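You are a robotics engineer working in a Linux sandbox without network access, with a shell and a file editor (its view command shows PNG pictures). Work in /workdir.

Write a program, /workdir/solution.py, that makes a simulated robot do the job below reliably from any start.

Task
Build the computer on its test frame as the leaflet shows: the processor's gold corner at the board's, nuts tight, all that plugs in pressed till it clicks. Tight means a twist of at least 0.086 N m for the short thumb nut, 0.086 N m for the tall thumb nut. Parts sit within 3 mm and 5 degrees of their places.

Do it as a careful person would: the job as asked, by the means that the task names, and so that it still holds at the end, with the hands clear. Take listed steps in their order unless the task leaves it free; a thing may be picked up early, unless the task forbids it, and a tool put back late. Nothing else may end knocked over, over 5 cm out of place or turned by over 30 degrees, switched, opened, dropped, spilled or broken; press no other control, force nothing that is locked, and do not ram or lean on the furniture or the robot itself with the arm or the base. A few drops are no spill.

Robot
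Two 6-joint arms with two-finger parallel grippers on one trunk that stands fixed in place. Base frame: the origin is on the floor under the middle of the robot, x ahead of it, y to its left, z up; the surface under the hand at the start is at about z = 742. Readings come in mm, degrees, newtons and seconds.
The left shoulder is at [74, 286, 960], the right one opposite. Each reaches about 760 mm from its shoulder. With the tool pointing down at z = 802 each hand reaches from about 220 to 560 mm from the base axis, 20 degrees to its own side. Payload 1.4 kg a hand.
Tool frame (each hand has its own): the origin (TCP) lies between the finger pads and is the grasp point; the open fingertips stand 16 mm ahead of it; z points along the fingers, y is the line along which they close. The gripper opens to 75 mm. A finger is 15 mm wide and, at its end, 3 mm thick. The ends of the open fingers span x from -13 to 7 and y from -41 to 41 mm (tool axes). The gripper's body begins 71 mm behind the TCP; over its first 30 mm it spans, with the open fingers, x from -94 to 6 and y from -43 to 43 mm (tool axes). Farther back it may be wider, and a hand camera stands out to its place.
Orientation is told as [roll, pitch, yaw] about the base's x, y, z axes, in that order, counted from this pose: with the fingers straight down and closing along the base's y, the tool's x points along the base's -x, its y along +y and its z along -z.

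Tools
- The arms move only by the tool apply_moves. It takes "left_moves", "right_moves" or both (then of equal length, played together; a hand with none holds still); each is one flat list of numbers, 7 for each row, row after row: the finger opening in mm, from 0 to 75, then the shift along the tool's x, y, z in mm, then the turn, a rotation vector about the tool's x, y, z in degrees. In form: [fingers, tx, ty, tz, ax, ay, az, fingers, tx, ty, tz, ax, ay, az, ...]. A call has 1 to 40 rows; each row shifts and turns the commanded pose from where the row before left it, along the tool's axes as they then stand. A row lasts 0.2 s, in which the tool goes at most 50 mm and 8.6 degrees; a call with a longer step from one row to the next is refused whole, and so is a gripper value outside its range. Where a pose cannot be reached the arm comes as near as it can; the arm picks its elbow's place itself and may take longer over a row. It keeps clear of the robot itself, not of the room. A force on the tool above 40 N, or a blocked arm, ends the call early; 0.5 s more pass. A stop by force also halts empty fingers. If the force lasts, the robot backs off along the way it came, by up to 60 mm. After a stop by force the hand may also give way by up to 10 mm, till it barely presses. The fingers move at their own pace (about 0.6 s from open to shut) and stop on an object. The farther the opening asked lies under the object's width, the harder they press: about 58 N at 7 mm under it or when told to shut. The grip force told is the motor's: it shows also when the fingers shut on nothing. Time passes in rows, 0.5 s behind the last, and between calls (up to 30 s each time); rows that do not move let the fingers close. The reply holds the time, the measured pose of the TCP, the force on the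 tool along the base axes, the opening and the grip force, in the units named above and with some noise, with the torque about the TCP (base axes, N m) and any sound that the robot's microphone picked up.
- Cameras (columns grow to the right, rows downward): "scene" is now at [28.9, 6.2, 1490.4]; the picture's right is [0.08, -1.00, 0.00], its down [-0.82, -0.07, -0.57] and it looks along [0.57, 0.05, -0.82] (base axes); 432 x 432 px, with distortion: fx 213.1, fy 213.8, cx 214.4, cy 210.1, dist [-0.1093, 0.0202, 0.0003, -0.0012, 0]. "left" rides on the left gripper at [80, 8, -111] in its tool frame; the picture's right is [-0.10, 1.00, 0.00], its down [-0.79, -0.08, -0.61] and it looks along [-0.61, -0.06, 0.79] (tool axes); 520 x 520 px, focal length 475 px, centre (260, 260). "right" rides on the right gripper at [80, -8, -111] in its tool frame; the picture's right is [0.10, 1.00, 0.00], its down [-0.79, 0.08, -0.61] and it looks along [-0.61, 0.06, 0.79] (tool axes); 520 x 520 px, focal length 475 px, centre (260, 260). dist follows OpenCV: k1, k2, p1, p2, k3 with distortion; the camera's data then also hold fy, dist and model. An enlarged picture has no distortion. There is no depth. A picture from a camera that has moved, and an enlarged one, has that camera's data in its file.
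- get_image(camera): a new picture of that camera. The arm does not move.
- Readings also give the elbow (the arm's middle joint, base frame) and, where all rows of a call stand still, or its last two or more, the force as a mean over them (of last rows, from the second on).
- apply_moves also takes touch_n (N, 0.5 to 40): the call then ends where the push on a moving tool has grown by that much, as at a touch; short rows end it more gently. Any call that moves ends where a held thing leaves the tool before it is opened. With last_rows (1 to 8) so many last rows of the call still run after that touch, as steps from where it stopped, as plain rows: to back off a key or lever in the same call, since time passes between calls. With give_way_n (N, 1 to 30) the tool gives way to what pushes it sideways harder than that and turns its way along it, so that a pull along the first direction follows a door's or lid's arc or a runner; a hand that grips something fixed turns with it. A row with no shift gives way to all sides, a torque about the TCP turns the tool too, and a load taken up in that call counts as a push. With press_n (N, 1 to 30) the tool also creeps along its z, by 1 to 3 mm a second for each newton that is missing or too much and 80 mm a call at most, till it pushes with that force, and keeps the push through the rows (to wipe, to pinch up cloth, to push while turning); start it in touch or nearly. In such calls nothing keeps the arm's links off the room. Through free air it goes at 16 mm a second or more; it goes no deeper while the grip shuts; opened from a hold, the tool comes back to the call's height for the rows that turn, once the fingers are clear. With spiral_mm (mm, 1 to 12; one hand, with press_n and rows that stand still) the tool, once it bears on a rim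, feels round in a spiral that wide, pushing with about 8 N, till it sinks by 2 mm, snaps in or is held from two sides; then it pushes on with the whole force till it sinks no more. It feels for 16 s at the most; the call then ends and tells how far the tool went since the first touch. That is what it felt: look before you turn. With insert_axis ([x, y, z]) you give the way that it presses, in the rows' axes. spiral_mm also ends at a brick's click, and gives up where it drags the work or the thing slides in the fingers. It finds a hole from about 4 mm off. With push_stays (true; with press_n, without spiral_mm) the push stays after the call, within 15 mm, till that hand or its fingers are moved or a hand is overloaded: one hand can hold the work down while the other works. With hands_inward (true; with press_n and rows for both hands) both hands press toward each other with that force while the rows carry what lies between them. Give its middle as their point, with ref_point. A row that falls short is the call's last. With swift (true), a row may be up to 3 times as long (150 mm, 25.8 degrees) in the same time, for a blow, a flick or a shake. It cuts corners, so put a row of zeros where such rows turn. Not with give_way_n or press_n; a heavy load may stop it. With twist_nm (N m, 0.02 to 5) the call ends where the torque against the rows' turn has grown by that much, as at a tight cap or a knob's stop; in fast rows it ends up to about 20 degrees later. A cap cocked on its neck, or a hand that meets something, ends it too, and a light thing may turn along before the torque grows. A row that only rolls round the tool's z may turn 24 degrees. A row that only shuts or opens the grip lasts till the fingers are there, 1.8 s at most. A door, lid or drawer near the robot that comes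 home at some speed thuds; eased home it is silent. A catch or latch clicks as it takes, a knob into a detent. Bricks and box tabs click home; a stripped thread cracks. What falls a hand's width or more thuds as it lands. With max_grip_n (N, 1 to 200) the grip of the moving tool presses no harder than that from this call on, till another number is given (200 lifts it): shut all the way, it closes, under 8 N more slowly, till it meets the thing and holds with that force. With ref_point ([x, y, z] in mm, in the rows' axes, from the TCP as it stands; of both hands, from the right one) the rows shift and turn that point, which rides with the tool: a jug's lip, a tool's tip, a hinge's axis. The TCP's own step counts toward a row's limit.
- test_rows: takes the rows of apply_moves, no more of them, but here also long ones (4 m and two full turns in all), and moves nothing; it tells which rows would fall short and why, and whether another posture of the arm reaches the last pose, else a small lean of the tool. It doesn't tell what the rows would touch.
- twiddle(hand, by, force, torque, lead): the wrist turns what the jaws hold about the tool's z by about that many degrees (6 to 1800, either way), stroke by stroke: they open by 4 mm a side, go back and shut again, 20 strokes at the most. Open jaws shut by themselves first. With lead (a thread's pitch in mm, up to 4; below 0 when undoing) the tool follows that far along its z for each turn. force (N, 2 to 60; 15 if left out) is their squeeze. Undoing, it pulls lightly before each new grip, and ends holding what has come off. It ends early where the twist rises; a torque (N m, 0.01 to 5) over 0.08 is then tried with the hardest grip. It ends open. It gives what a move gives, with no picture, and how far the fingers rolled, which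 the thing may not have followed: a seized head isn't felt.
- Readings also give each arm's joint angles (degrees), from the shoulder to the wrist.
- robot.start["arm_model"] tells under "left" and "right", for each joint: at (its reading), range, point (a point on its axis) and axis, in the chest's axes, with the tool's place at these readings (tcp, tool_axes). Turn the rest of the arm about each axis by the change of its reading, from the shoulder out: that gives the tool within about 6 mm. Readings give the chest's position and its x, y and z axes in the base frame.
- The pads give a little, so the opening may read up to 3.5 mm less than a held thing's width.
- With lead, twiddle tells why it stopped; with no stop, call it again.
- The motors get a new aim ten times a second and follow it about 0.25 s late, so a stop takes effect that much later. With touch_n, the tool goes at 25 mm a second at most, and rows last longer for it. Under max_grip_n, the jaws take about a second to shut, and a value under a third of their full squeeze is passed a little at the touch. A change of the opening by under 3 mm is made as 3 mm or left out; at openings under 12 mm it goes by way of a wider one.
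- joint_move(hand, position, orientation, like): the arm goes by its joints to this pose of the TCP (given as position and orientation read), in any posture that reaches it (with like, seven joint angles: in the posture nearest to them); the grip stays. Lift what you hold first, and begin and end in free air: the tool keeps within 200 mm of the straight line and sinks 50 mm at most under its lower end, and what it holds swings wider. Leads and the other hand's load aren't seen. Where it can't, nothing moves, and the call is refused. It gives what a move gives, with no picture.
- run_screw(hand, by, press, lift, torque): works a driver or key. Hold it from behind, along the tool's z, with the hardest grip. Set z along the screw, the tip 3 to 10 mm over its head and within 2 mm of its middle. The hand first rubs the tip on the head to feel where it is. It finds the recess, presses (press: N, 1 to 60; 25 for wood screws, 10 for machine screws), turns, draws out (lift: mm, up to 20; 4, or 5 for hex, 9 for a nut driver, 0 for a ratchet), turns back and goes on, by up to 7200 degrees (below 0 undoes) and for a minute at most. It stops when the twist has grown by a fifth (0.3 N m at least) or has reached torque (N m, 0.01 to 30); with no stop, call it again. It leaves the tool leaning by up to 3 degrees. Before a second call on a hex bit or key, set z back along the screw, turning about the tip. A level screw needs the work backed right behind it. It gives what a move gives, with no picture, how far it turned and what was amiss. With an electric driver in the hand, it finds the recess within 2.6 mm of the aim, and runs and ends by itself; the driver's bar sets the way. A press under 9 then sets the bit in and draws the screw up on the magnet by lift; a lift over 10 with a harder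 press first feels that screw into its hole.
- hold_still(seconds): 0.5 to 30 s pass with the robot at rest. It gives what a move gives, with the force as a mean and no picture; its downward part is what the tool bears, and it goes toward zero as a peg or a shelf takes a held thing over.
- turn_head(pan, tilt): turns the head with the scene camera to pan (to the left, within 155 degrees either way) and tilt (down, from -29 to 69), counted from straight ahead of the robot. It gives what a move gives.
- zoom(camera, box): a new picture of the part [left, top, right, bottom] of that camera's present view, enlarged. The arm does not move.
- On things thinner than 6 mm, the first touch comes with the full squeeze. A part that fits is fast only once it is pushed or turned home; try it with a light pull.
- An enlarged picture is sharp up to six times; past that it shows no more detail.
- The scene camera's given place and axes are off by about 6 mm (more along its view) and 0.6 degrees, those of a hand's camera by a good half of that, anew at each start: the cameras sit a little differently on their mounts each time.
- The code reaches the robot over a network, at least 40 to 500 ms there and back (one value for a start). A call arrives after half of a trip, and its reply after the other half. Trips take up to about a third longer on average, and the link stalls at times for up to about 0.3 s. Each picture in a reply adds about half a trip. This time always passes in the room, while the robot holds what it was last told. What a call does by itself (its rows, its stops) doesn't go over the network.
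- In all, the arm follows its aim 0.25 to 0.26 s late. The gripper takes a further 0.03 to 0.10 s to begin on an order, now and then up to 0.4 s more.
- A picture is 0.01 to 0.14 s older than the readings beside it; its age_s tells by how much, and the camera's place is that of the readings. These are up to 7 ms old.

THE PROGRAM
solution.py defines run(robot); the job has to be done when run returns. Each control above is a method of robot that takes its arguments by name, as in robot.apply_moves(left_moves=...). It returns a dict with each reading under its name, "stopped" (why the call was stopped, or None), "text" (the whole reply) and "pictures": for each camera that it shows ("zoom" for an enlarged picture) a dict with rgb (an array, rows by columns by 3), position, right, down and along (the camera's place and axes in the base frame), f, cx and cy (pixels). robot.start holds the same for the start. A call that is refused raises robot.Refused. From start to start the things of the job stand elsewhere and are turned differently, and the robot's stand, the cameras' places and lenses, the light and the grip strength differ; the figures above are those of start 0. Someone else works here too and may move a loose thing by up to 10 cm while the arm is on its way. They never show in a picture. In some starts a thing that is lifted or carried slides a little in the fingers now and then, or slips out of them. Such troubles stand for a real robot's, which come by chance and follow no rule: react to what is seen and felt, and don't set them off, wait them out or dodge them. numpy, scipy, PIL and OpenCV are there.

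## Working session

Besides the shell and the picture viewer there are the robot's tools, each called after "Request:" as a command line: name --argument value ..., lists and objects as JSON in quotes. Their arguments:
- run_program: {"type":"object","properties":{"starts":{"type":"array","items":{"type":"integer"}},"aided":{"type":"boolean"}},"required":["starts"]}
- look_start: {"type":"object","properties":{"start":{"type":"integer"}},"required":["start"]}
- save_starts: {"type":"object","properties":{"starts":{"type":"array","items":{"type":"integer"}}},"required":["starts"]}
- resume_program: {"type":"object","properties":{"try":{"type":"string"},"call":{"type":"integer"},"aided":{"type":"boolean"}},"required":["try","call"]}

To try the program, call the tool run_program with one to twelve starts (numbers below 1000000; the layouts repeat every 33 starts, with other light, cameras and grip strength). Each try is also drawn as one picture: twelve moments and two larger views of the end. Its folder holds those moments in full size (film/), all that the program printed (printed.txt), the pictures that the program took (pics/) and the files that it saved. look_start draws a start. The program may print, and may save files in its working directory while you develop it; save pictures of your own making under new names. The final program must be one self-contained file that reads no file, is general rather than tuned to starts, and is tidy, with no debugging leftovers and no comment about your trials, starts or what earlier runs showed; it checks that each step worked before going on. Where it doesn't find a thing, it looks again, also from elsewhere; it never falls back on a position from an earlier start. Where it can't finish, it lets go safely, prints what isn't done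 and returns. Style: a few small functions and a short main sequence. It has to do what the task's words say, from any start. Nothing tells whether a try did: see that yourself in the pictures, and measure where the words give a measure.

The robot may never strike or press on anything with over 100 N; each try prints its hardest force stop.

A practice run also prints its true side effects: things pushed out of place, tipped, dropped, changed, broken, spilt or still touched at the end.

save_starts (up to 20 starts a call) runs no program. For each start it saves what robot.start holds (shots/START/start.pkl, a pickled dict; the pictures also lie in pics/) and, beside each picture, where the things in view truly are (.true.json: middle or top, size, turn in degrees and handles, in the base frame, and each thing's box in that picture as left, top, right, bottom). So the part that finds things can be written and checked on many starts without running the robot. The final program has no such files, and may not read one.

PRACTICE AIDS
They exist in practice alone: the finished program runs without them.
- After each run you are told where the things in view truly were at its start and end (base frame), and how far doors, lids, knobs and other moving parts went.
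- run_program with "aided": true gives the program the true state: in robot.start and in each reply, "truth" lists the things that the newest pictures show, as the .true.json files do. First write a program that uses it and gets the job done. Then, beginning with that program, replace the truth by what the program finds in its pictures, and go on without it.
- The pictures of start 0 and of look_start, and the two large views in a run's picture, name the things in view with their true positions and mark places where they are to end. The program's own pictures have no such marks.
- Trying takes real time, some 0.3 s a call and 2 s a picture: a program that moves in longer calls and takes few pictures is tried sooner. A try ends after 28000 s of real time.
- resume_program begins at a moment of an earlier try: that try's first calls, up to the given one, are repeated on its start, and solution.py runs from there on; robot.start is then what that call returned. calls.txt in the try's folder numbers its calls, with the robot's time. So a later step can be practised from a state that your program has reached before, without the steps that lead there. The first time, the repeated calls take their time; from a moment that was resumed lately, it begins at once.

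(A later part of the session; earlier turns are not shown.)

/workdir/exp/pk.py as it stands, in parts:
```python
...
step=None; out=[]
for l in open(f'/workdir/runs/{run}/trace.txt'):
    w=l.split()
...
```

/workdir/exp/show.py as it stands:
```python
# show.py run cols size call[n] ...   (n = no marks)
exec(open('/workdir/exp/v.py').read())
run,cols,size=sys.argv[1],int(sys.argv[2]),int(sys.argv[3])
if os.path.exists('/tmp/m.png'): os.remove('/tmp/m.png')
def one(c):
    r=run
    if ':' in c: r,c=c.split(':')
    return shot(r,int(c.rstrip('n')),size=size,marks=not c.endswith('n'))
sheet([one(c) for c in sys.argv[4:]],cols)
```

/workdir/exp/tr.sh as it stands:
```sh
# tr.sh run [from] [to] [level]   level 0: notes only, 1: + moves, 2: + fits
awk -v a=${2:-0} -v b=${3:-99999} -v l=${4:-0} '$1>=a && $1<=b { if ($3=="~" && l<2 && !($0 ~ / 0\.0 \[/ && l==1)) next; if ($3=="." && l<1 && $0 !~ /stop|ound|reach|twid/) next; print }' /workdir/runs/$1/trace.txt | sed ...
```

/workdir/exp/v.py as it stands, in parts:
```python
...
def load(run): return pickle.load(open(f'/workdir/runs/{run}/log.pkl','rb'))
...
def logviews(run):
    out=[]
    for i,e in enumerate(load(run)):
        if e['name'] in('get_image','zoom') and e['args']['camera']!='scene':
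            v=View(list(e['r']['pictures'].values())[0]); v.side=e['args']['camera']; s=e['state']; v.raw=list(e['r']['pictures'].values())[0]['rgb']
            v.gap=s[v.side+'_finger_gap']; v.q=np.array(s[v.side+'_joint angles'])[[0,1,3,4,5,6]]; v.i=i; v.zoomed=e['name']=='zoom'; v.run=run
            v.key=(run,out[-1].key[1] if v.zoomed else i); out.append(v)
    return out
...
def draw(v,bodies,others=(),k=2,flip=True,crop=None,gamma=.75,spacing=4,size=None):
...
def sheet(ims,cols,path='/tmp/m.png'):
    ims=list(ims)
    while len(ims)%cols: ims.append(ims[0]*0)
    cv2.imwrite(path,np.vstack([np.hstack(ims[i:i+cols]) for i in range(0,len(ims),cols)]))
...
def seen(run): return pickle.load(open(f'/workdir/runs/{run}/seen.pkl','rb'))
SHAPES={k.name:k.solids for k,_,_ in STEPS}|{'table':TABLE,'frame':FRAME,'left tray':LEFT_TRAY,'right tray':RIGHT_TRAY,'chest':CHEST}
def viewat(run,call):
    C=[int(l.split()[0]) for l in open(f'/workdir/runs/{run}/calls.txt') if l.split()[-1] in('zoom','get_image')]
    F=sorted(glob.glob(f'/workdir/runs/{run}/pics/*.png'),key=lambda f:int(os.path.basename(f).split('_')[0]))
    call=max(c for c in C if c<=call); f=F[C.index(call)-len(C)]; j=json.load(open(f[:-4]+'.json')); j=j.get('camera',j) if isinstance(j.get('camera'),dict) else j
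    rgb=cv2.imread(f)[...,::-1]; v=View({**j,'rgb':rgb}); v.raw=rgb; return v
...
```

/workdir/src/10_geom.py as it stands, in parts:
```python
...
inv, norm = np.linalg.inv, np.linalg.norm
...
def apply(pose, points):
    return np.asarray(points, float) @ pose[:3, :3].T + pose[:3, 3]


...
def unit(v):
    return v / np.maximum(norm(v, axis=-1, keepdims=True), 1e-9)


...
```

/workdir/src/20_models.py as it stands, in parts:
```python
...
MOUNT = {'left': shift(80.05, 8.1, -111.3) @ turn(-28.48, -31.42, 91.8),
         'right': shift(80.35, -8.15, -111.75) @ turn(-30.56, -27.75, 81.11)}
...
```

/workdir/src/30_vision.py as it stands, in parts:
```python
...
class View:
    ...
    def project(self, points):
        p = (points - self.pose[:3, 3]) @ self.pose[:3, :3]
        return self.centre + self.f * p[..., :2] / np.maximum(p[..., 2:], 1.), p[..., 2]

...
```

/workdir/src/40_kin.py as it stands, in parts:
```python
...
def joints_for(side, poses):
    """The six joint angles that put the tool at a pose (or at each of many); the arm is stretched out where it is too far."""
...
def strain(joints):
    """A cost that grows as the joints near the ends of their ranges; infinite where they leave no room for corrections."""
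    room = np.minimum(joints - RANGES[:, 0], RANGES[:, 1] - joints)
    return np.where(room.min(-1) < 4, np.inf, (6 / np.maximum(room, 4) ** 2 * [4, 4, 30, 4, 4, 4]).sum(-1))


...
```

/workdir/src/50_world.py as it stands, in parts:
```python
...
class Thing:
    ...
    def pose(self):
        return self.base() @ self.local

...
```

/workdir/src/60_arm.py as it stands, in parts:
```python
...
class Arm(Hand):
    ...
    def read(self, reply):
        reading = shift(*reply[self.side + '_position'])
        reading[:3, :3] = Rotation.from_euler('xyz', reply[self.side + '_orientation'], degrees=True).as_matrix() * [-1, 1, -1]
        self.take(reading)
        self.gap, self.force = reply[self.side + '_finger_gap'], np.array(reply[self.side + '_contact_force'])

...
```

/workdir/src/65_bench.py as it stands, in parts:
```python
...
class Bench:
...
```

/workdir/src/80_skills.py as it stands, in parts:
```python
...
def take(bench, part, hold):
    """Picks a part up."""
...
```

```bash
cd /workdir && cat > exp/mv.py <<'E'
# mv.py run.. : places (clusters) at which each thing was seen at rest, in order of time
import sys,pickle,numpy as np
for run in sys.argv[1:]:
    T=pickle.load(open(f'/workdir/runs/{run}/seen.pkl','rb'))['truth']; print('==',run)
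    for n,L in T.items():
        cl=[]
        for c,t in L:
            p=np.array(t['centre'])
            for k in cl:
                if np.linalg.norm(k['p']-p)<4 and abs(k['t']-t['tilt'])<10: k['b']=c; k['n']+=1; break
            else: cl.append(dict(p=p,a=c,b=c,n=1,t=t['tilt'],y=t['yaw']))
        print(n[:9],' '.join('%d-%d:%s'%(k['a'],k['b'],'%d,%d,%d'%tuple(k['p'])+('t%d'%k['t'] if k['t']>3 else '')) for k in cl if k['b']-k['a']>25 or k['a']<35))
E
python exp/mv.py 021_start0 021_start4 021_start7 021_start9
```

```text
== 021_start0
test fram 1-29:434,8,758 30-30:429,15,759 31-1940:419,28,758
main boar 1-51:531,303,779 77-1940:422,68,780
processor 1-436:304,235,758 447-1940:411,55,770
finned co 1-833:246,104,759 844-1940:411,56,789
power sup 1-1940:370,-347,788
tall thum 1-1279:427,414,752t95 1-878:386,284,754t85 890-1079:457,57,800 1073-1940:457,57,796 1308-1377:367,54,800 1378-1940:367,54,796
memory mo 1-756:434,-189,766 1-791:433,-231,766 768-1940:410,113,784 803-1940:413,-5,784
solid sta 1-1788:579,-192,798 1-1823:578,-237,798 1803-1940:469,-46,800 1837-1940:385,-49,801
aerial 1-1887:592,-298,802 1-1940:591,-353,802 1899-1926:514,179,823
graphics  1-1474:432,-278,782 1502-1940:413,174,761t101
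cooler fa 1-1440:298,-266,755 1479-1891:411,55,807
beeper 1-405:614,121,748t90 1573-1878:468,12,773t168
short thu 6-237:274,402,752t180 8-102:274,283,755t90 113-194:495,146,778 195-1940:495,145,774 287-373:347,20,778 374-1940:347,20,774
boot stic 20-1857:412,241,773
board hol 
card hold 56-1790:442,-275,757
clock cel 87-724:349,364,758t10 733-1770:349,82,774t8
wireless  125-687:352,303,763 1569-1768:463,91,779
== 021_start4
test fram 1-57:582,9,758 65-1649:440,21,758
main boar 1-83:636,289,779 95-1649:440,62,780
processor 1-376:405,235,758 388-1649:430,49,769
finned co 1-745:372,-214,765 756-1649:429,48,790
power sup 1-1649:561,-352,788
short thu 1-117:346,404,750t90 1-270:322,272,750t90 145-226:509,143,778 227-1649:509,143,774 281-345:368,10,778 346-1649:368,10,774
tall thum 1-787:511,365,769 1-1099:492,292,755t84 798-985:475,53,800 986-1649:475,53,796 1112-1176:385,45,800 1177-1649:385,45,796
memory mo 1-556:546,-190,766 1-591:546,-232,766 567-1649:425,107,784 603-1649:434,-11,784
solid sta 1-1555:691,-190,798 1-1592:691,-235,798 1580-1649:497,-110,770t99 1610-1649:408,-58,801
aerial 1-1649:706,-295,802 1-1649:706,-350,802
graphics  1-1263:546,-280,782 1288-1649:422,169,761t101
== 021_start7
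test fram 1-27:552,3,758 28-28:544,4,758 29-29:529,5,758 30-30:512,7,758 31-31:492,8,758 32-32:474,10,758 33-33:453,11,759 34-34:434,12,758 37-233:376,16,758 234-781:372,16,758
main boar 1-56:576,278,779 69-781:377,56,780
processor 1-450:346,227,758 451-781:340,227,758
finned co 1-781:316,-231,765
power sup 1-781:485,-353,788
tall thum 1-781:402,392,753t73 1-781:467,325,754t85
memory mo 1-781:472,-192,766 1-781:472,-234,766
solid sta 1-781:617,-194,798 1-781:617,-239,798
aerial 1-781:631,-299,802 1-781:630,-354,802
short thu 1-278:363,346,755t90 6-92:266,381,750t90 141-179:453,133,781 180-725:451,132,777 305-386:300,10,778 387-781:300,10,774
graphics  1-781:471,-281,782
cooler fa 1-781:335,-346,755
boot stic 16-580:454,226,773
clock cel 508-733:400,353,758t10
== 021_start9
test fram 1-51:512,2,758 57-2355:431,30,758
main boar 1-76:618,293,779 89-2355:434,71,781
processor 1-336:386,244,758 339-2355:402,242,757t22
finned co 1-819:358,-304,765 820-2046:354,-305,765 2047-2125:338,-305,765 2126-2215:342,-305,765 2216-2315:345,-300,765 2316-2355:340,-311,765
power sup 1-2046:540,-354,788 2047-2117:530,-312,788 2126-2153:537,-310,788 2154-2315:527,-282,785t62 2316-2355:525,-322,785t63
short thu 1-212:379,361,756t90 1-111:328,318,750t90 150-2351:501,195,755t75 224-296:357,26,778 297-2355:357,26,774
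tall thum 1-1314:404,419,748t85 1-956:500,341,755t84 986-1184:467,58,800 1185-2355:467,58,796 1342-1429:377,59,800 1430-2355:377,59,796
memory mo 1-660:525,-192,766 1-694:525,-234,766 671-2355:422,116,784 706-2355:422,-2,784
solid sta 1-2046:670,-193,798 1-1944:670,-238,798 1961-2355:392,-45,801 2047-2086:621,-127,798 2087-2125:624,-130,798 2126-2215:636,-145,798 2216-2315:642,-142,798 2316-2355:658,-203,798
aerial 1-2014:685,-298,802 11-2046:685,-353,802 2016-2045:694,-287,753t91 2047-2125:672,-280,802 2072-2355:529,176,817 2126-2315:677,-299,802
graphics  1-1518:525,-281,782 1544-2355:425,177,761t101
cooler fa 1-28:339,-110,749 29-29:339,-110,794 30-32:372,-205,788 33-33:370,-206,766 34-1482:371,-205,756 1512-2355:412,50,777
clock cel 16-623:441,369,758t10 640-2355:360,88,774t9
wireless  16-585:440,307,763 615-2330:474,92,779
boot stic 40-1982:494,241,773 1996-2340:332,-69,775
board hol 40-2334:533,295,752
card hold 40-2046:535,-278,757 2147-2215:517,-249,757 2216-2315:521,-246,757
leaflet 67-2333:839,222,875
beeper 82-522:470,362,754t90 561-2340:476,24,775
orange bo 98-2332:520,547,758
patch cha 449-2313:876,-198,918
```

```bash
cd /workdir && W=170 bash exp/tr.sh 021_start0 454 530 2 | grep -v "tray\|frame\|main" | cut -c1-140 | head -60; python exp/show.py 021_start0 4 340 457 460 463 464 500 520 535 538 577 580 634 649
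```

```text
454 t1058 ~ 454 processor 0.57 [1.5 1.2 -0.6 0 0.6 1.6] 0.3s
454 t1058 seated [0.7 -1.5 0.7 -0.5 0.6 -0.3]
454 t1058 STEP 4 beeper
454 t1058 STATE 4
455 t1066  r n33 p[150.5 -521.1 1003.2] F[2.8 -2.2 2.6] g74.9
456 t1071  l n20 p[593.2 148.8 811.8] F[-4.4 -0.4 1.3] g74.9
459 t1079  l n36 p[595.5 152.2 812.2] F[-2.6 0 1.7] g74.9
461 t1079 ~ 461 beeper 0.55 [-0.6 -1.2 -1.3 -1.7 1.6 -0.3] 0.1s
461 t1079 way [('left', (12), array([11.5, 0 , 21.5]), 45)] 10.39 [337 217 748]
462 t1100  l n21 p[610.5 130.1 800.4] F[-1.1 1 0.8] g22.7
464 t1100 ~ 464 beeper 0.0 [0 0 0 0 0 0] 0.2s
464 t1100 TROUBLE the beeper is not where it was
465 t1102  l n1 p[610.5 130.2 798.9] F[0.4 0.7 0] g34.6
466 t1103  l n3 p[611 130.7 838.7] F[-0.7 0.3 -2.7] g34.6
467 t1104  r n1 p[151 -521.3 1004] F[0.3 0.2 0.8] g74.9
468 t1109  l n21 p[595.9 148.6 813.7] F[-1 0.4 0.5] g74.6
471 t1117  l n36 p[595.7 150.4 811.8] F[-1 0.3 0.8] g74.6
474 t1126  l n35 p[148.3 520.2 999.2] F[1.4 1.5 1.1] g74.6
487 t1139  l n29 p[550.9 180.3 819.3] F[-3.8 0.8 0.2] g74.6
490 t1145  l n23 p[569 223.1 812.3] F[-3.6 -0.7 -0.2] g74.6
492 t1145 ~ 492 beeper 0.6 [-0.5 -0.8 -0.5 0.9 -0.6 1.3] 0.1s
492 t1145 way [('left', (12), array([13.8, 0 , 6.3]), 16)] 9.54 [273 -95 748]
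493 t1158  l n17 p[566 187.1 800.1] F[0.3 -0.5 -0.7] g23.4
495 t1158 ~ 495 beeper 0.52 [0.6 0 -0.2 0.7 -0.7 -0.5] 0.1s
496 t1160  l n2 p[567.2 185.4 774.5] F[-12.3 4.7 1.3] g23.4
497 t1160 ~ 497 beeper 0.46 [-0.2 -0.3 -1.1 0.4 -0.4 -0.2] 0.1s
498 t1161  l n1 p[567.9 185.8 761.8] F[-8.5 2.5 3.5] g23.0
499 t1161 ~ 499 beeper 0.41 [0.5 -0.2 0.2 0.2 -0.3 -0.1] 0.2s
499 t1161 grasp off [0.7 0.7 0.4 -0.2 0.5 0]
500 t1162  l n1 p[566.7 185.6 761.8] F[1.8 -0.4 2.6] g10.6
501 t1164  l n4 p[567.8 185.2 805] F[-1.7 0.6 -1.8] g10.6
501 t1164 sag [-1.1 0.1 1.7 -0.3 0.1 0.2] [23.5 -4.6 40.7 -1.2 -6.5 -0]
502 t1169  l n23 p[272.4 -98.7 785.5] F[-0.7 -0.4 -1.1] g10.6
504 t1169 ~ 504 beeper 0.6 [-0.2 0 0 -0.2 0.1 -0.1] 0.1s
505 t1171  l n2 p[274.8 -101.1 770.9] F[0.7 0.4 0.9] g10.6
506 t1172  l n4 p[272.1 -102.8 761.3] F[1.1 -2.4 2.3] g10.6
507 t1174  l n4 p[273.4 -103.1 761.7] F[3.4 -7.2 -1.7] g10.6
508 t1174  l n1 p[272.6 -103.6 761.5] F[1.9 -2.2 1.1] g22.7
509 t1176  l n4 p[271.4 -105.9 810.6] F[0.9 -0.2 -0.8] g22.7
510 t1176 ~ 510 beeper 0.64 [-0.9 0.2 -0.7 -1.5 -1.4 -0.3] 0.1s
510 t1176 way [('right', (12), array([13.4, 0 , 19.3]), 34)] 5.6 [472.4 23.8 765.5]
511 t1185  l n39 p[151.1 520.4 1001.8] F[0.9 1.4 0] g22.7
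512 t1192  r n28 p[272.5 -117.6 796] F[1.4 0 0.8] g22.7
514 t1192 ~ 514 beeper 0.56 [0.5 1.4 -1.2 0.2 0.2 -0] 0.1s
515 t1193  r n2 p[272.2 -114.2 772.4] F[0.6 -0.3 1.9] g22.7
516 t1193 ~ 516 beeper 0.56 [0 -0.1 -0.6 0.2 0.7 -0] 0.1s
517 t1194  r n1 p[272.3 -111.3 765.3] F[-2.5 0.9 8.6] g22.4
518 t1194 ~ 518 beeper 0.58 [0.9 -1.3 0.3 1 4.4 -0.2] 0.2s
519 t1196  r n1 p[274.7 -111.2 766.6] F[-5.4 2.6 8.3] g22.4
520 t1196  r n1 p[274.7 -111 766.6] F[-0.4 -0.2 6.6] g22.4
521 t1197  r n1 p[274.8 -111.2 766.7] F[-2.8 0.1 7.9] g22.4
521 t1197 grasp off [0.1 4.5 7.4 1.7 -0.2 0.2]
522 t1198  r n1 p[276 -111.2 766.4] F[-1.1 0.8 6.4] g9.9
523 t1200  r n4 p[276.1 -110.9 810.9] F[1.7 0.8 -2.5] g9.9
523 t1200 sag [-0.3 -0.4 0.3 -0.2 0.2 0.2] [10.3 17.8 28.7 8.7 -2.2 0.8]
524 t1207  r n33 p[449.6 24.3 804.6] F[-0.3 -0.6 2] g9.6
525 t1207 watcher 2.59 [-76.9 324.4 194.4]
526 t1214  l n30 p[418.9 221.5 915.1] F[-0.6 0.2 0.5] g74.9
528 t1214 ~ 528 beeper 0.0 [0 0 0 0 0 0] 0.2s
529 t1214 ~ 529 beeper 0.69 [-0.1 0 -0.2 0 0.4 -0] 0.1s
```

View /tmp/m.png

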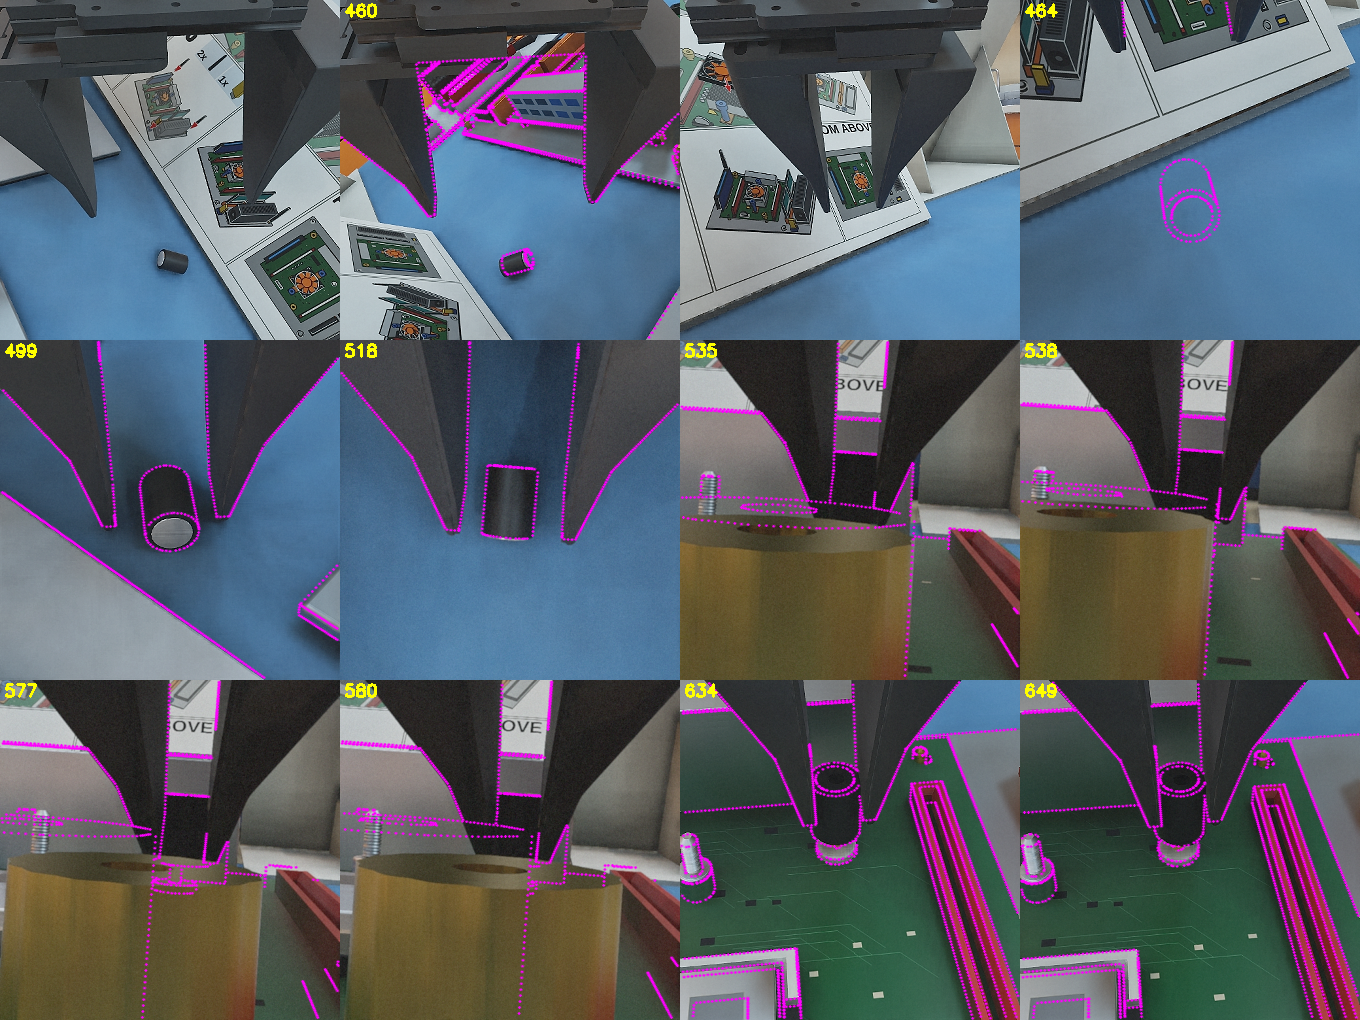

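```bash
cd /workdir && W=170 bash exp/tr.sh 021_start0 580 626 2 | grep -v "tray\|frame\|main" | cut -c1-120 | head -50; python exp/show.py 021_start0 4 340 513 516 527 528 590 596 604 607; python - <<'E'
import pickle,numpy as np
np.set_printoptions(precision=1,suppress=True)
S=pickle.load(open('/workdir/runs/021_start0/seen.pkl','rb'))
for e in S['seen']:
    if e['call'] in(513,516,518): print(e['call'],e['name'],e['camera'][:3,3],e['hands'][1][0][:3,3],e['hands'][1][0][:3,2],e['pose'][:3,3])
print([ (n,P[:3,3]) for n,P in e['poses'] if n in('table','frame','cooler fan','finned cooler')])
E
```

```text
580 t1267 ~ 580 beeper 0.67 [0 0 0 0 0 0] 0.0s
580 t1267 off [0.2 0.3 4.6 -0.1 -0.2 0]
580 t1267 TROUBLE the beeper did not go into its seat
581 t1269  l n1 p[417 224.5 914.5] F[-0.2 0.8 -0.8] g74.9
582 t1270  r n4 p[452.2 26.5 827.8] F[0.7 0.4 -2] g9.6
583 t1277  l n29 p[152.9 518.4 998.4] F[1.3 0.6 -0.2] g74.9
584 t1283  r n27 p[298.6 -179.1 799.2] F[-0.6 -1 0.3] g9.6
586 t1283 ~ 586 beeper 0.53 [0.1 0.1 -0.6 0.6 0 -0.1] 0.1s
587 t1285  r n2 p[298.5 -176.6 780.8] F[-0.3 -0.6 1] g9.6
588 t1286  r n4 p[298.7 -176.6 771.8] F[-2.1 -3.7 5.5] g9.6
589 t1288  r n4 p[299 -176.8 772.2] F[0.3 0.4 0.8] g9.6
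590 t1289  r n1 p[298.8 -176.7 771.7] F[-0.8 -0.2 1.8] g21.8
591 t1290  r n4 p[300.3 -176.8 821.6] F[1.7 2.9 -3.1] g21.8
592 t1290 ~ 592 beeper 0.75 [-0.7 -1.6 -0.3 -0.6 0 0.6] 0.1s
592 t1290 way [('right', (12), array([14.3, 0 , 1]), 1), ('left', (12), array([-4.2, 0 , 25.7]), 106)] 6.77 [471.5 27 76
593 t1300  r n40 p[280.1 -187.4 803.3] F[0.6 1 -0.6] g21.8
594 t1303  r n11 p[302.5 -193.4 803.5] F[1.5 1.6 -0.7] g21.8
596 t1303 ~ 596 beeper 0.38 [-0.1 -0.2 -0.4 0.4 3.6 -0] 0.2s
597 t1305  r n2 p[303.5 -193.1 776.5] F[-3.2 -0.4 3.3] g21.8
598 t1305 ~ 598 beeper 0.0 [0 0 0 0 0 0] 0.2s
599 t1306  r n1 p[304.7 -191.7 765.8] F[-0.5 -0.3 5.6] g21.8
600 t1306 ~ 600 beeper 0.0 [0 0 0 0 0 0] 0.2s
600 t1306 grasp off [0.7 0 0.1 0 -0.2 -0.1]
601 t1308  r n1 p[304.8 -191.7 766.1] F[-0.9 -1.1 0.5] g10.6
602 t1309  r n4 p[304.7 -191.7 811] F[-0.6 -0.2 -2.1] g10.6
602 t1309 sag [-0.2 -0.3 0.2 -0.2 0.2 0] [9.7 11.5 13.7 3.6 -1.8 -0]
603 t1312  r n14 p[426.8 -14 907.3] F[-3.2 -0.3 0.4] g10.6
604 t1312 ~ 604 beeper 0.0 [0 0 0 0 0 0] 0.1s
605 t1320  l n36 p[381 90.7 971.1] F[1 0.1 -0.3] g22.7
606 t1322  l n4 p[399.8 48.9 933.9] F[-1.6 1.6 0.7] g22.7
607 t1322 ~ 607 beeper 0.0 [0 0 0 0 0 -0] 0.2s
608 t1322 ~ 608 beeper 0.0 [0 0 0 0 0 0] 0.2s
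609 t1324  l n2 p[410.4 32.1 926.5] F[-3 2.9 0] g22.7
610 t1324 ~ 610 beeper 0.0 [0 0 0 0 0 -0] 0.2s
611 t1324 ~ 611 beeper 0.0 [0 0 0 0 0 -0] 0.2s
612 t1325  l n2 p[419.8 15.4 915.4] F[-3.2 3.4 0.4] g22.7
613 t1325 ~ 613 beeper 0.0 [0 0 0 0 0 -0] 0.2s
614 t1325 ~ 614 beeper 0.0 [0 0 0 0 0 -0] 0.2s
614 t1325 pass off [1 -0.3 0.3 -0.2 0 -0.2]
615 t1327  l n1 p[419.4 14.8 915.4] F[-3.2 1 -1.1] g10.6
616 t1328  r n1 p[427.8 -13.8 907.7] F[-1.5 -0.7 0.5] g22.4
617 t1330  r n7 p[424.2 -94.8 966.7] F[5.6 0.4 -0.2] g22.4
618 t1335  r n23 p[152.1 -519.3 1001] F[0.2 0.8 -1.9] g22.4
619 t1341  l n24 p[469.7 25.6 819.6] F[7.6 -6.7 0.2] g10.6
620 t1341 watcher 3.86 [6.1 -371.2 102.1]
621 t1348  r n29 p[469.2 -209.6 854] F[-0.3 -0.2 -0.1] g74.6
623 t1348 ~ 623 beeper 0.44 [2 0.4 1.7 0.2 -0.1 0] 0.2s
624 t1348 ~ 624 beeper 0.0 [0 0 0 0 0 -0] 0.1s
624 t1348 off [-0.7 2 28.1 0.5 0.1 -0]
625 t1352  l n2 p[465.2 24.5 801.6] F[2.6 -1.6 2] g10.6
513 frame [ 268.7 -111.4  936.9] [ 273.9 -116.8  797. ] [-0.   0.5 -0.8] [424.8  30.7 749.4]
513 right tray [ 268.9 -111.5  936.9] [ 273.9 -116.8  797. ] [-0.   0.5 -0.8] [ 439.5 -187.9  747.8]
516 beeper [ 267.5 -110.5  912.5] [ 273.1 -113.7  772.6] [ 0.   0.6 -0.8] [272.9 -95.4 745.8]
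518 beeper [ 268.9 -111.6  905.3] [ 272.8 -110.5  765.2] [-0.   0.6 -0.8] [273.7 -96.4 745.9]
[('table', array([206., 427., 742.])), ('frame', array([424.5,  31.2, 749.1])), ('cooler fan', array([416.3,  58. , 799.1])), ('finned cooler', array([416.2,  56.9, 771.5]))]
```

View /tmp/m.png

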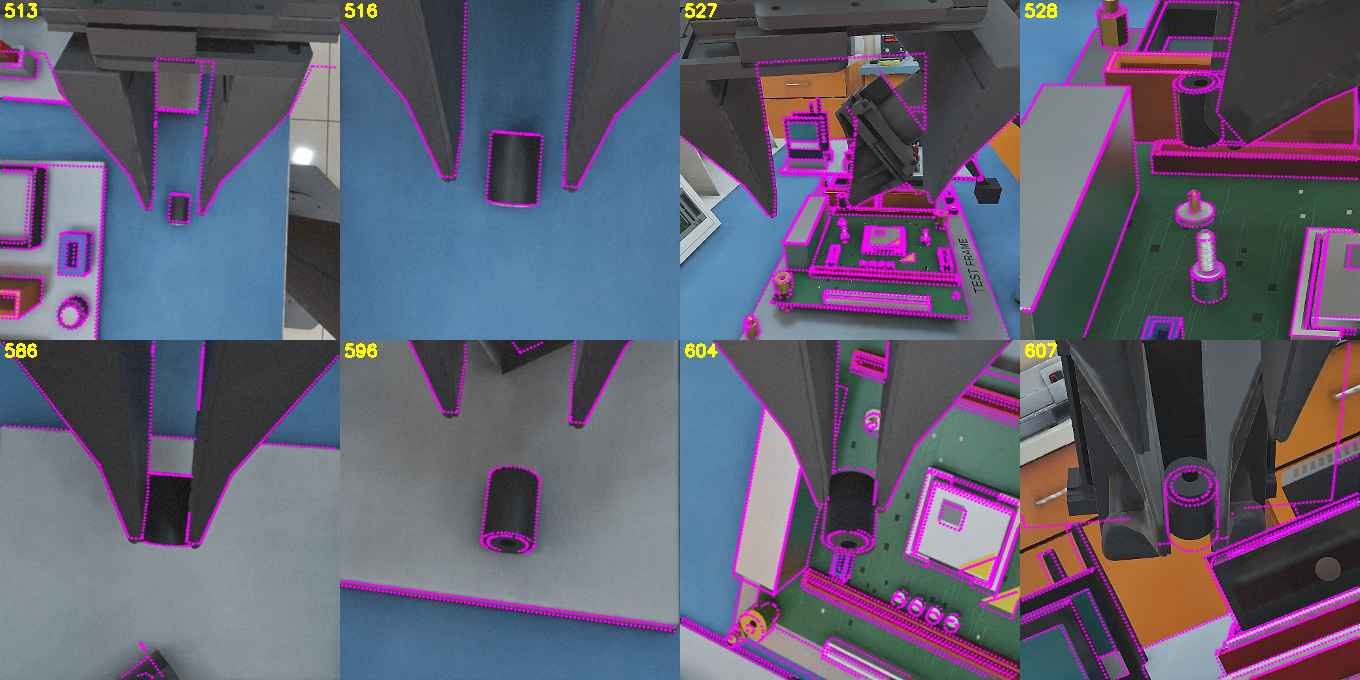

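```bash
cd /workdir && python - <<'E'
exec(open('/workdir/exp/v.py').read())
S=seen('021_start0'); ims=[]
for e in S['seen']:
    if e['name']=='beeper' and e['call'] in(461,492,495,499,504,510,514,516):
        v=viewat('021_start0',e['call']); v.pose=e['camera']; P=e['pose']
        print(e['call'],P[:3,2],P[:3,3],'top faces cam %.2f'%(unit(v.pose[:3,3]-P[:3,3])@P[:3,2]))
        im=draw(v,[],size=300,flip=False); q=v.project(apply(P,16*Z))[0]*300/v.size[0]; cv2.circle(im,tuple(int(a) for a in q),3,(0,0,255),-1); ims.append(im[::-1,::-1])
sheet(ims,4)
E
```

```text
461 [-0.79  0.62  0.01] [625.96 117.54 748.09] top faces cam 0.46
492 [ 0.79 -0.61  0.01] [561.8  189.32 747.42] top faces cam -0.45
495 [ 0.78 -0.62  0.01] [562.11 189.61 747.62] top faces cam -0.59
499 [ 0.78 -0.62  0.01] [562.17 189.6  747.54] top faces cam -0.69
504 [ 0. -1. -0.] [272.81 -91.09 770.78] top faces cam -0.69
510 [-0.01 -1.    0.03] [272.52 -96.71 747.  ] top faces cam -0.52
514 [-0.01 -1.    0.02] [272.94 -95.4  746.03] top faces cam 0.11
516 [-0.01 -1.    0.02] [272.93 -95.38 745.84] top faces cam 0.11
```

View /tmp/m.png

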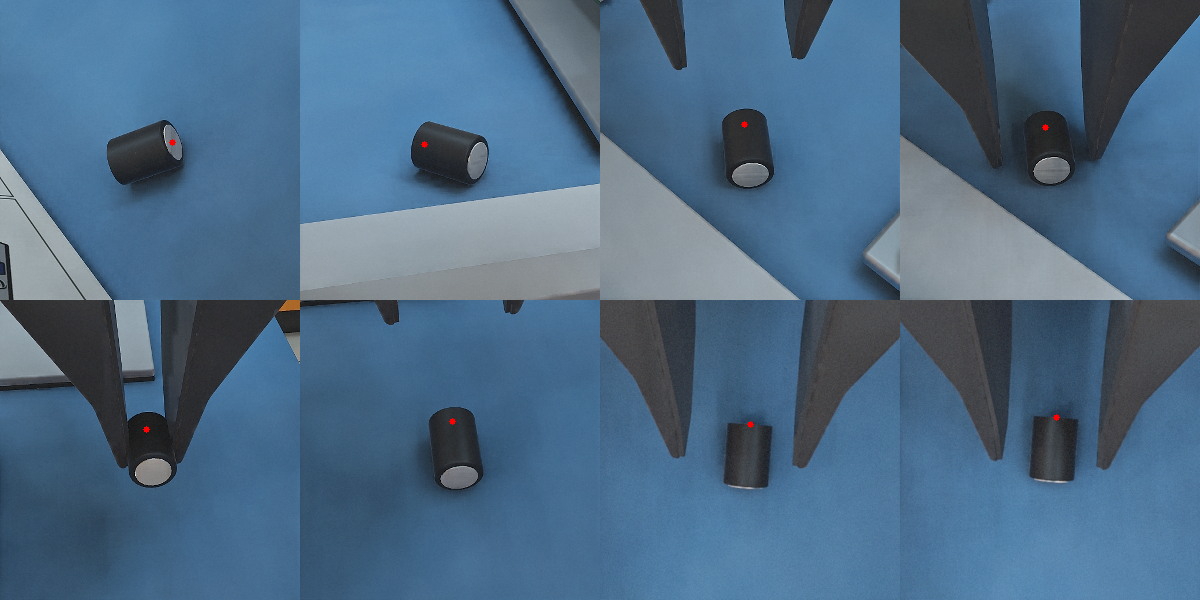

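```bash
cd /workdir && for a in "021_start9 815 821" "021_start9 1786 1792" "021_start9 2010 2017" "021_start7 444 452" "021_start9 332 338" "021_start0 431 439"; do echo == $a; W=150 bash exp/tr.sh $a 1 | grep -v "sag\|STATE"; done; python exp/show.py 021_start7 4 340 446 448 021_start9:334 021_start9:336 021_start9:818 021_start9:1789 021_start9:2012 021_start0:435
```

```text
== 021_start9 815 821
816 t1826  r n2 p[344.8 -310.2 781.1] F[0.6 1.3 2.1] g69.0
818 t1828  r n1 p[345.3 -310.7 781.2] F[-1.4 0 0.8] g69.0
818 t1828 grasp off [0.5 -0.2 -0.4 0 0 -0.1]
819 t1829  r n1 p[345.5 -311.1 780.8] F[0 1.3 1.2] g57.4
820 t1831  r n4 p[346.7 -311.9 825.6] F[-0.2 0.1 0.3] g0.0 stopped in row 4 (right hand): the held thing left the tool; the commanded pose is now the 
820 t1831 TROUBLE stopped in row 4 (right hand): the held thing left the tool; the commanded pose is now the measured one
821 t1832  l n1 p[150.9 513.6 998.5] F[0.4 -0.2 -0.6] g74.9
== 021_start9 1786 1792
1787 t3777  r n1 p[652.1 -192 846.1] F[-14.2 -5.6 -0.8] g18.2
1788 t3778  r n1 p[653 -193.3 846.2] F[0.1 -0.4 -0.1] g18.2
1789 t3778  r n1 p[651.7 -191 847.1] F[16.6 3.5 -1.1] g18.2
1789 t3778 grasp off [1 1.8 1.3 0.2 -0.1 0.3]
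1790 t3779  r n1 p[651.4 -192 846.1] F[1.3 -0.7 -1.1] g6.3
1791 t3781  r n4 p[652 -192 879.4] F[3.7 0.8 1.5] g0.0 stopped in row 4 (right hand): the held thing left the tool; the commanded pose is now the meas
1791 t3781 TROUBLE stopped in row 4 (right hand): the held thing left the tool; the commanded pose is now the measured one
1792 t3782  l n1 p[149.8 521.5 1001.2] F[0.1 -0.1 0.5] g74.9
== 021_start9 2010 2017
2011 t4298  r n1 p[662.7 -301.6 848.1] F[5.1 -0.6 0.3] g18.2
2012 t4299  r n1 p[662.5 -302.8 847.7] F[2.9 1.1 2.1] g18.2
2013 t4300  r n1 p[662.4 -301.9 847.8] F[0.3 -0.4 1.5] g18.2
2013 t4300 grasp off [-1.5 -0.4 -1.7 0 0 0.1]
2014 t4301  r n1 p[662.6 -301.7 847.9] F[0.5 0.1 -0.4] g6.6
2015 t4302  r n4 p[660.8 -302.1 890.3] F[-1 0.3 -2.1] g6.6
2016 t4306  r n23 p[639.4 -66.9 893.4] F[1.2 0.1 0] g0.0 heard: thud stopped in row 12 (right hand): the held thing left the tool; the commanded pose 
2016 t4306 TROUBLE stopped in row 12 (right hand): the held thing left the tool; the commanded pose is now the measured one
2017 t4307  l n1 p[152.6 515.6 997.7] F[0 -0.5 0.3] g31.0
== 021_start7 444 452
444 t1041  l n2 p[350.5 231.2 776.5] F[-3.2 0 2.8] g48.2
446 t1043  l n1 p[350.9 231.2 777.4] F[0.3 0.7 -2.3] g48.2
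447 t1044  l n1 p[351.1 231.1 773.6] F[-4.8 -1 1.6] g48.2
449 t1045  l n1 p[351.8 230.1 774.2] F[4.4 -0.7 -3.8] g48.2
449 t1045 grasp off [-0.1 -1.1 -0.5 -0.2 0.2 0.2]
450 t1046  l n1 p[352.3 230.5 774.5] F[0.3 -0.3 0] g34.8
451 t1047  l n4 p[352.9 230 794.7] F[0.4 0.1 -0.4] g0.0 stopped in row 2 (left hand): the held thing left the tool; the commanded pose is now the meas
451 t1047 TROUBLE stopped in row 2 (left hand): the held thing left the tool; the commanded pose is now the measured one
452 t1048  l n1 p[352.5 229.9 794.6] F[1.4 0.1 -0.5] g15.0
== 021_start9 332 338
333 t665  l n2 p[371.6 241.9 779.8] F[-0.2 -1.5 1.8] g47.9
335 t666  l n1 p[373.1 243.7 775.4] F[-2.3 -0.6 1.9] g47.9
336 t666 grasp off [0.3 0.3 0.7 0.2 -0.3 0.3]
337 t667  l n1 p[373.2 243.3 776.2] F[-1.6 -0.3 2.1] g0.0
337 t667 TROUBLE the fingers missed the processor
338 t668  l n1 p[373.6 243.2 776.1] F[0.4 -0.7 1.3] g14.9
== 021_start0 431 439
432 t1027  l n2 p[307.9 235.7 778.3] F[0.3 -0.5 3.1] g48.0
434 t1028  l n1 p[308.2 236.9 773.7] F[-0.6 0 1.4] g48.0
435 t1028 grasp off [0.1 0 -0.7 0.1 0.2 0.1]
436 t1030  l n1 p[308 237 773.2] F[0.3 -0.8 1.1] g36.2
437 t1031  l n4 p[307.1 239.1 817.8] F[-3.1 -1.2 -2] g36.2
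438 t1038  l n29 p[414 54.6 803.9] F[-2.1 2.7 -0.3] g36.2
439 t1038 watcher 2.85 [6.1 -293.4 80.9]
```

View /tmp/m.png

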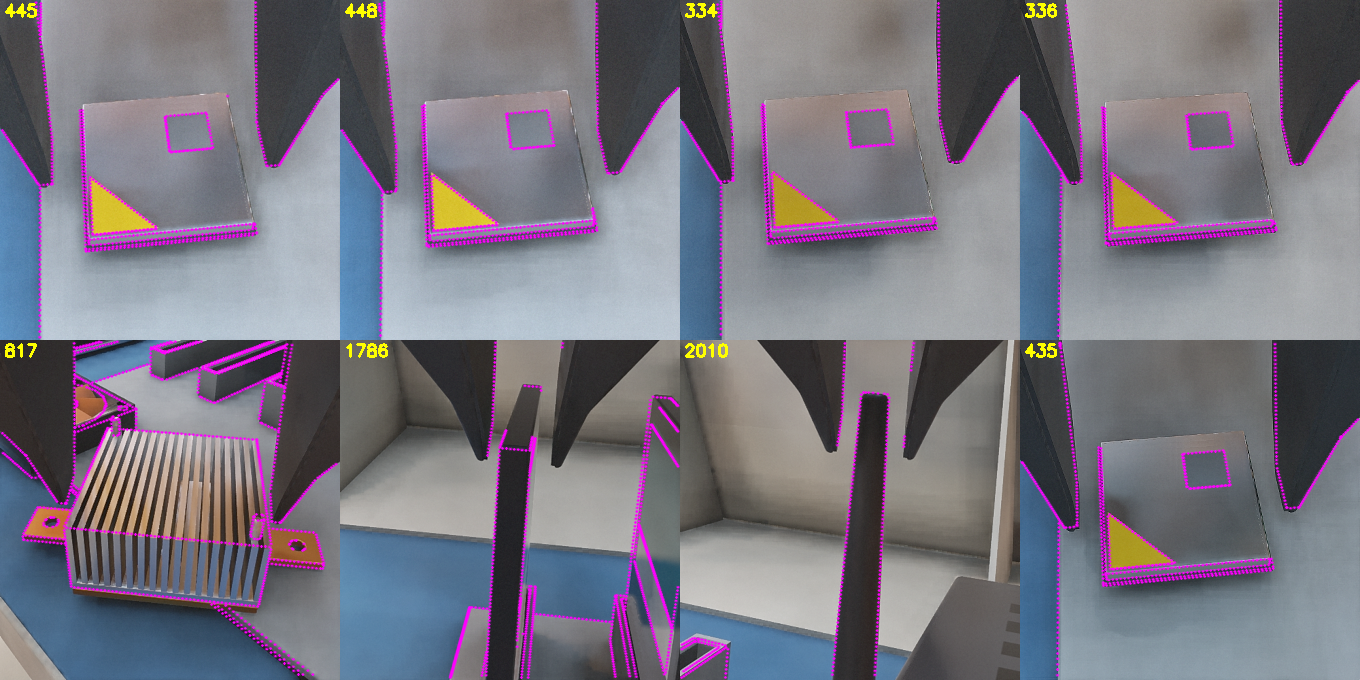

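```bash
cd /workdir
cat > exp/off.py <<'E'
# offline bench from a saved state, with views of a run
exec(open('/workdir/exp/v.py').read())
def note(*a): pass
def bench_at(run,tag):
    st=pickle.load(open(f'/workdir/runs/{run}/state_{tag}.pkl','rb'))
    class Fake: start=globals()['start'](0)
    bench=Bench(Fake()); th=bench.world.things; bench.lenses=st['lenses']; bench.world.doubt=st['doubt'].copy()
    for t,d in zip(th,st['things']):
        for k,v in d.items():
            if k=='has': t.solids=(t.kind.solids if isinstance(t,Part) else SHAPES[t.name]) if v else None
            else: setattr(t,k,th[v[1]] if isinstance(v,tuple) and v[0]=='T' else v)
    return bench
def camera_at(run,call):
    C=[int(l.split()[0]) for l in open(f'/workdir/runs/{run}/calls.txt') if l.split()[-1] in('zoom','get_image')]
    F=sorted(glob.glob(f'/workdir/runs/{run}/pics/*.png'),key=lambda f:int(os.path.basename(f).split('_')[0]))
    return F[C.index(call)-len(C)]
def view_in(bench,run,call,gap=75):
    v=viewat(run,call); arm=min(bench.arms,key=lambda a:min(1e3*(not np.isfinite(strain(joints_for(a.side,v.told@inv(MOUNT[a.side]))))),1e3)+(a.side!=side_of(run,call)))
    arm=bench.arms[side_of(run,call)=='right']; arm.take(v.told@inv(MOUNT[arm.side])); arm.gap=gap; v.pose=arm.camera.pose(); v.arm=arm; return v
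def side_of(run,call):
    v=viewat(run,call); best=None
    for l in open(f'/workdir/runs/{run}/trace.txt'):
        w=l.split()
        if len(w)>5 and w[2]=='.' and int(w[0])<call:
            import re
            for s,p in re.findall(r' ([lr]) n\d+ p\[(.*?)\]',l): 
                best=best or {}; best[s]=np.array(p.split(),float)
    return {'l':'left','r':'right'}[min(best,key=lambda s:norm(best[s]-(v.told@inv(MOUNT['left']))[:3,3]))]
E
for a in "021_start0 1180 1200" "021_start0 1504 1530" "021_start4 617 640" "021_start9 720 745" "021_start9 338 350" "021_start9 1275 1297"; do echo == $a; W=110 bash exp/tr.sh $a 2 | grep -v "tray\|frame\|main\|STATE" | head -9; done; python exp/show.py 021_start0 4 340 1183n 1186n 1508n 1511n 021_start4:621n 021_start4:624n 021_start9:724n 021_start9:727n 021_start9:343n 021_start9:346n 021_start9:1281 021_start9:1284
```

```text
== 021_start0 1180 1200
1180 t2228  l n3 p[466.4 58.2 868.3] F[-10.6 4.7 -1.3] g26.6
1180 t2228 STEP 11 tall thumb nut
1181 t2237  l n38 p[434 406.8 824] F[2.4 -1 -0.2] g74.9
1184 t2243  l n27 p[446.8 383.1 811.8] F[0.6 0.2 -0.2] g74.9
1187 t2250  l n19 p[148.1 521.7 1001.6] F[0.5 0.6 1.3] g74.9
1200 t2262  l n27 p[436.4 404.3 821.2] F[-7.3 -0.8 2.4] g74.9
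== 021_start0 1504 1530
1504 t2953 ~ 1504 graphics card 0.0 [0 0 0 0 0 -0] 0.3s
1504 t2953 seated [4.1 0.3 -1.1 -0.1 -1.8 0.5]
1504 t2953 STEP 14 power supply
1505 t2962  l n29 p[146.7 520.5 1001.6] F[0.2 -0.4 -0.6] g74.6
1506 t2968  r n27 p[389.1 -346.1 871.6] F[-4.4 0.7 0.6] g74.6
1509 t2977  r n38 p[384.4 -303.8 847.2] F[5.4 2.7 -2] g74.6
1512 t2986  r n34 p[150.9 -522.3 1000.8] F[1.2 0 0.6] g74.6
1525 t2995  r n15 p[385.2 -344.4 866.2] F[1.4 0.3 3.8] g74.6
1528 t3004  r n38 p[383.5 -303.4 844.4] F[-1.3 -1.4 0.3] g74.6
== 021_start4 617 640
617 t1260 ~ 617 memory module 0.69 [-0.1 -0.3 -0.1 0.4 0.2 -0.2] 0.1s
617 t1260 seated [0.4 -0.4 -1.6 0.1 -0.6 -0.2]
617 t1260 STEP 9 finned cooler
618 t1270  l n33 p[143.1 516.7 1001.2] F[0.2 0.4 -0.6] g74.9
619 t1274  r n20 p[376.8 -207.6 841.8] F[0.9 0.8 0.3] g74.9
622 t1280  r n25 p[375.8 -180.2 827.4] F[-1.4 -2.3 0.6] g74.9
625 t1287  r n21 p[150 -523.3 1002.4] F[1.3 -1.2 0.5] g74.9
638 t1304  l n40 p[487.8 -0.2 862] F[-5.5 5.4 -0.1] g74.9
639 t1307  l n11 p[340.1 -200.1 822.2] F[0.7 -4 1.8] g74.9
== 021_start9 720 745
720 t1584 ~ 720 memory module 0.53 [0 -0.5 -0.2 0.3 -0.2 0.3] 0.1s
720 t1584 seated [0.6 0 -1.7 0 -1.2 -0]
720 t1584 STEP 9 finned cooler
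721 t1592  l n30 p[149.2 516.9 1000.7] F[1.7 2.2 1.1] g74.9
722 t1596  r n17 p[356 -308.2 836.2] F[1.9 1.3 0.3] g74.9
725 t1603  r n29 p[352.5 -300.9 834.3] F[2.3 0.1 -0.2] g74.9
728 t1612  r n28 p[149.3 -518.3 1000.1] F[-0.1 1 -0.1] g74.9
739 t1624  r n16 p[356.4 -314.6 838] F[0.4 -0.3 0.8] g74.9
742 t1631  r n28 p[348.4 -321 839] F[2.2 -0.4 0.2] g74.9
== 021_start9 338 350
338 t668  l n1 p[373.6 243.2 776.1] F[0.4 -0.7 1.3] g14.9
339 t669  l n3 p[373.7 244.4 817.4] F[1.4 0.4 -2.4] g14.9
340 t670  r n1 p[147.6 -518.3 1000.2] F[-0.2 0.4 -0.1] g74.6
341 t674  l n13 p[379.3 250.7 830.6] F[-6.8 1 -0.2] g74.6
344 t680  l n25 p[395.6 272 823.7] F[0.3 -0.7 0.9] g74.6
347 t689  l n26 p[148.5 522.1 1002.5] F[0.8 1.7 0.5] g74.6
== 021_start9 1275 1297
1275 t2702  l n3 p[456.9 56.9 880.1] F[0.8 -0.9 -0.7] g26.7
1275 t2702 STEP 11 tall thumb nut
1276 t2706  l n16 p[388.4 405 826] F[8 1.9 -2.2] g74.9
1279 t2713  l n27 p[411.4 383.8 809.9] F[-2.9 0.5 -0.3] g74.9
1281 t2713 ~ 1281 tall thumb nut 0.46 [-0.1 -0.6 0.6 -0.7 0.3 -0.2] 0.1s
1281 t2713 way [('left', (10), array([16.1, 0 , 22.8]), 6), ('right', (16), array([-5.6, 0 , 52.3]), 106)] 6.9
1282 t2720  l n21 p[390.4 414.1 818.6] F[1.2 -0.1 -0.5] g20.8
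1284 t2720 ~ 1284 tall thumb nut 0.0 [0 0 0 0 0 -0] 0.2s
1284 t2720 TROUBLE the tall thumb nut is not where it was
```

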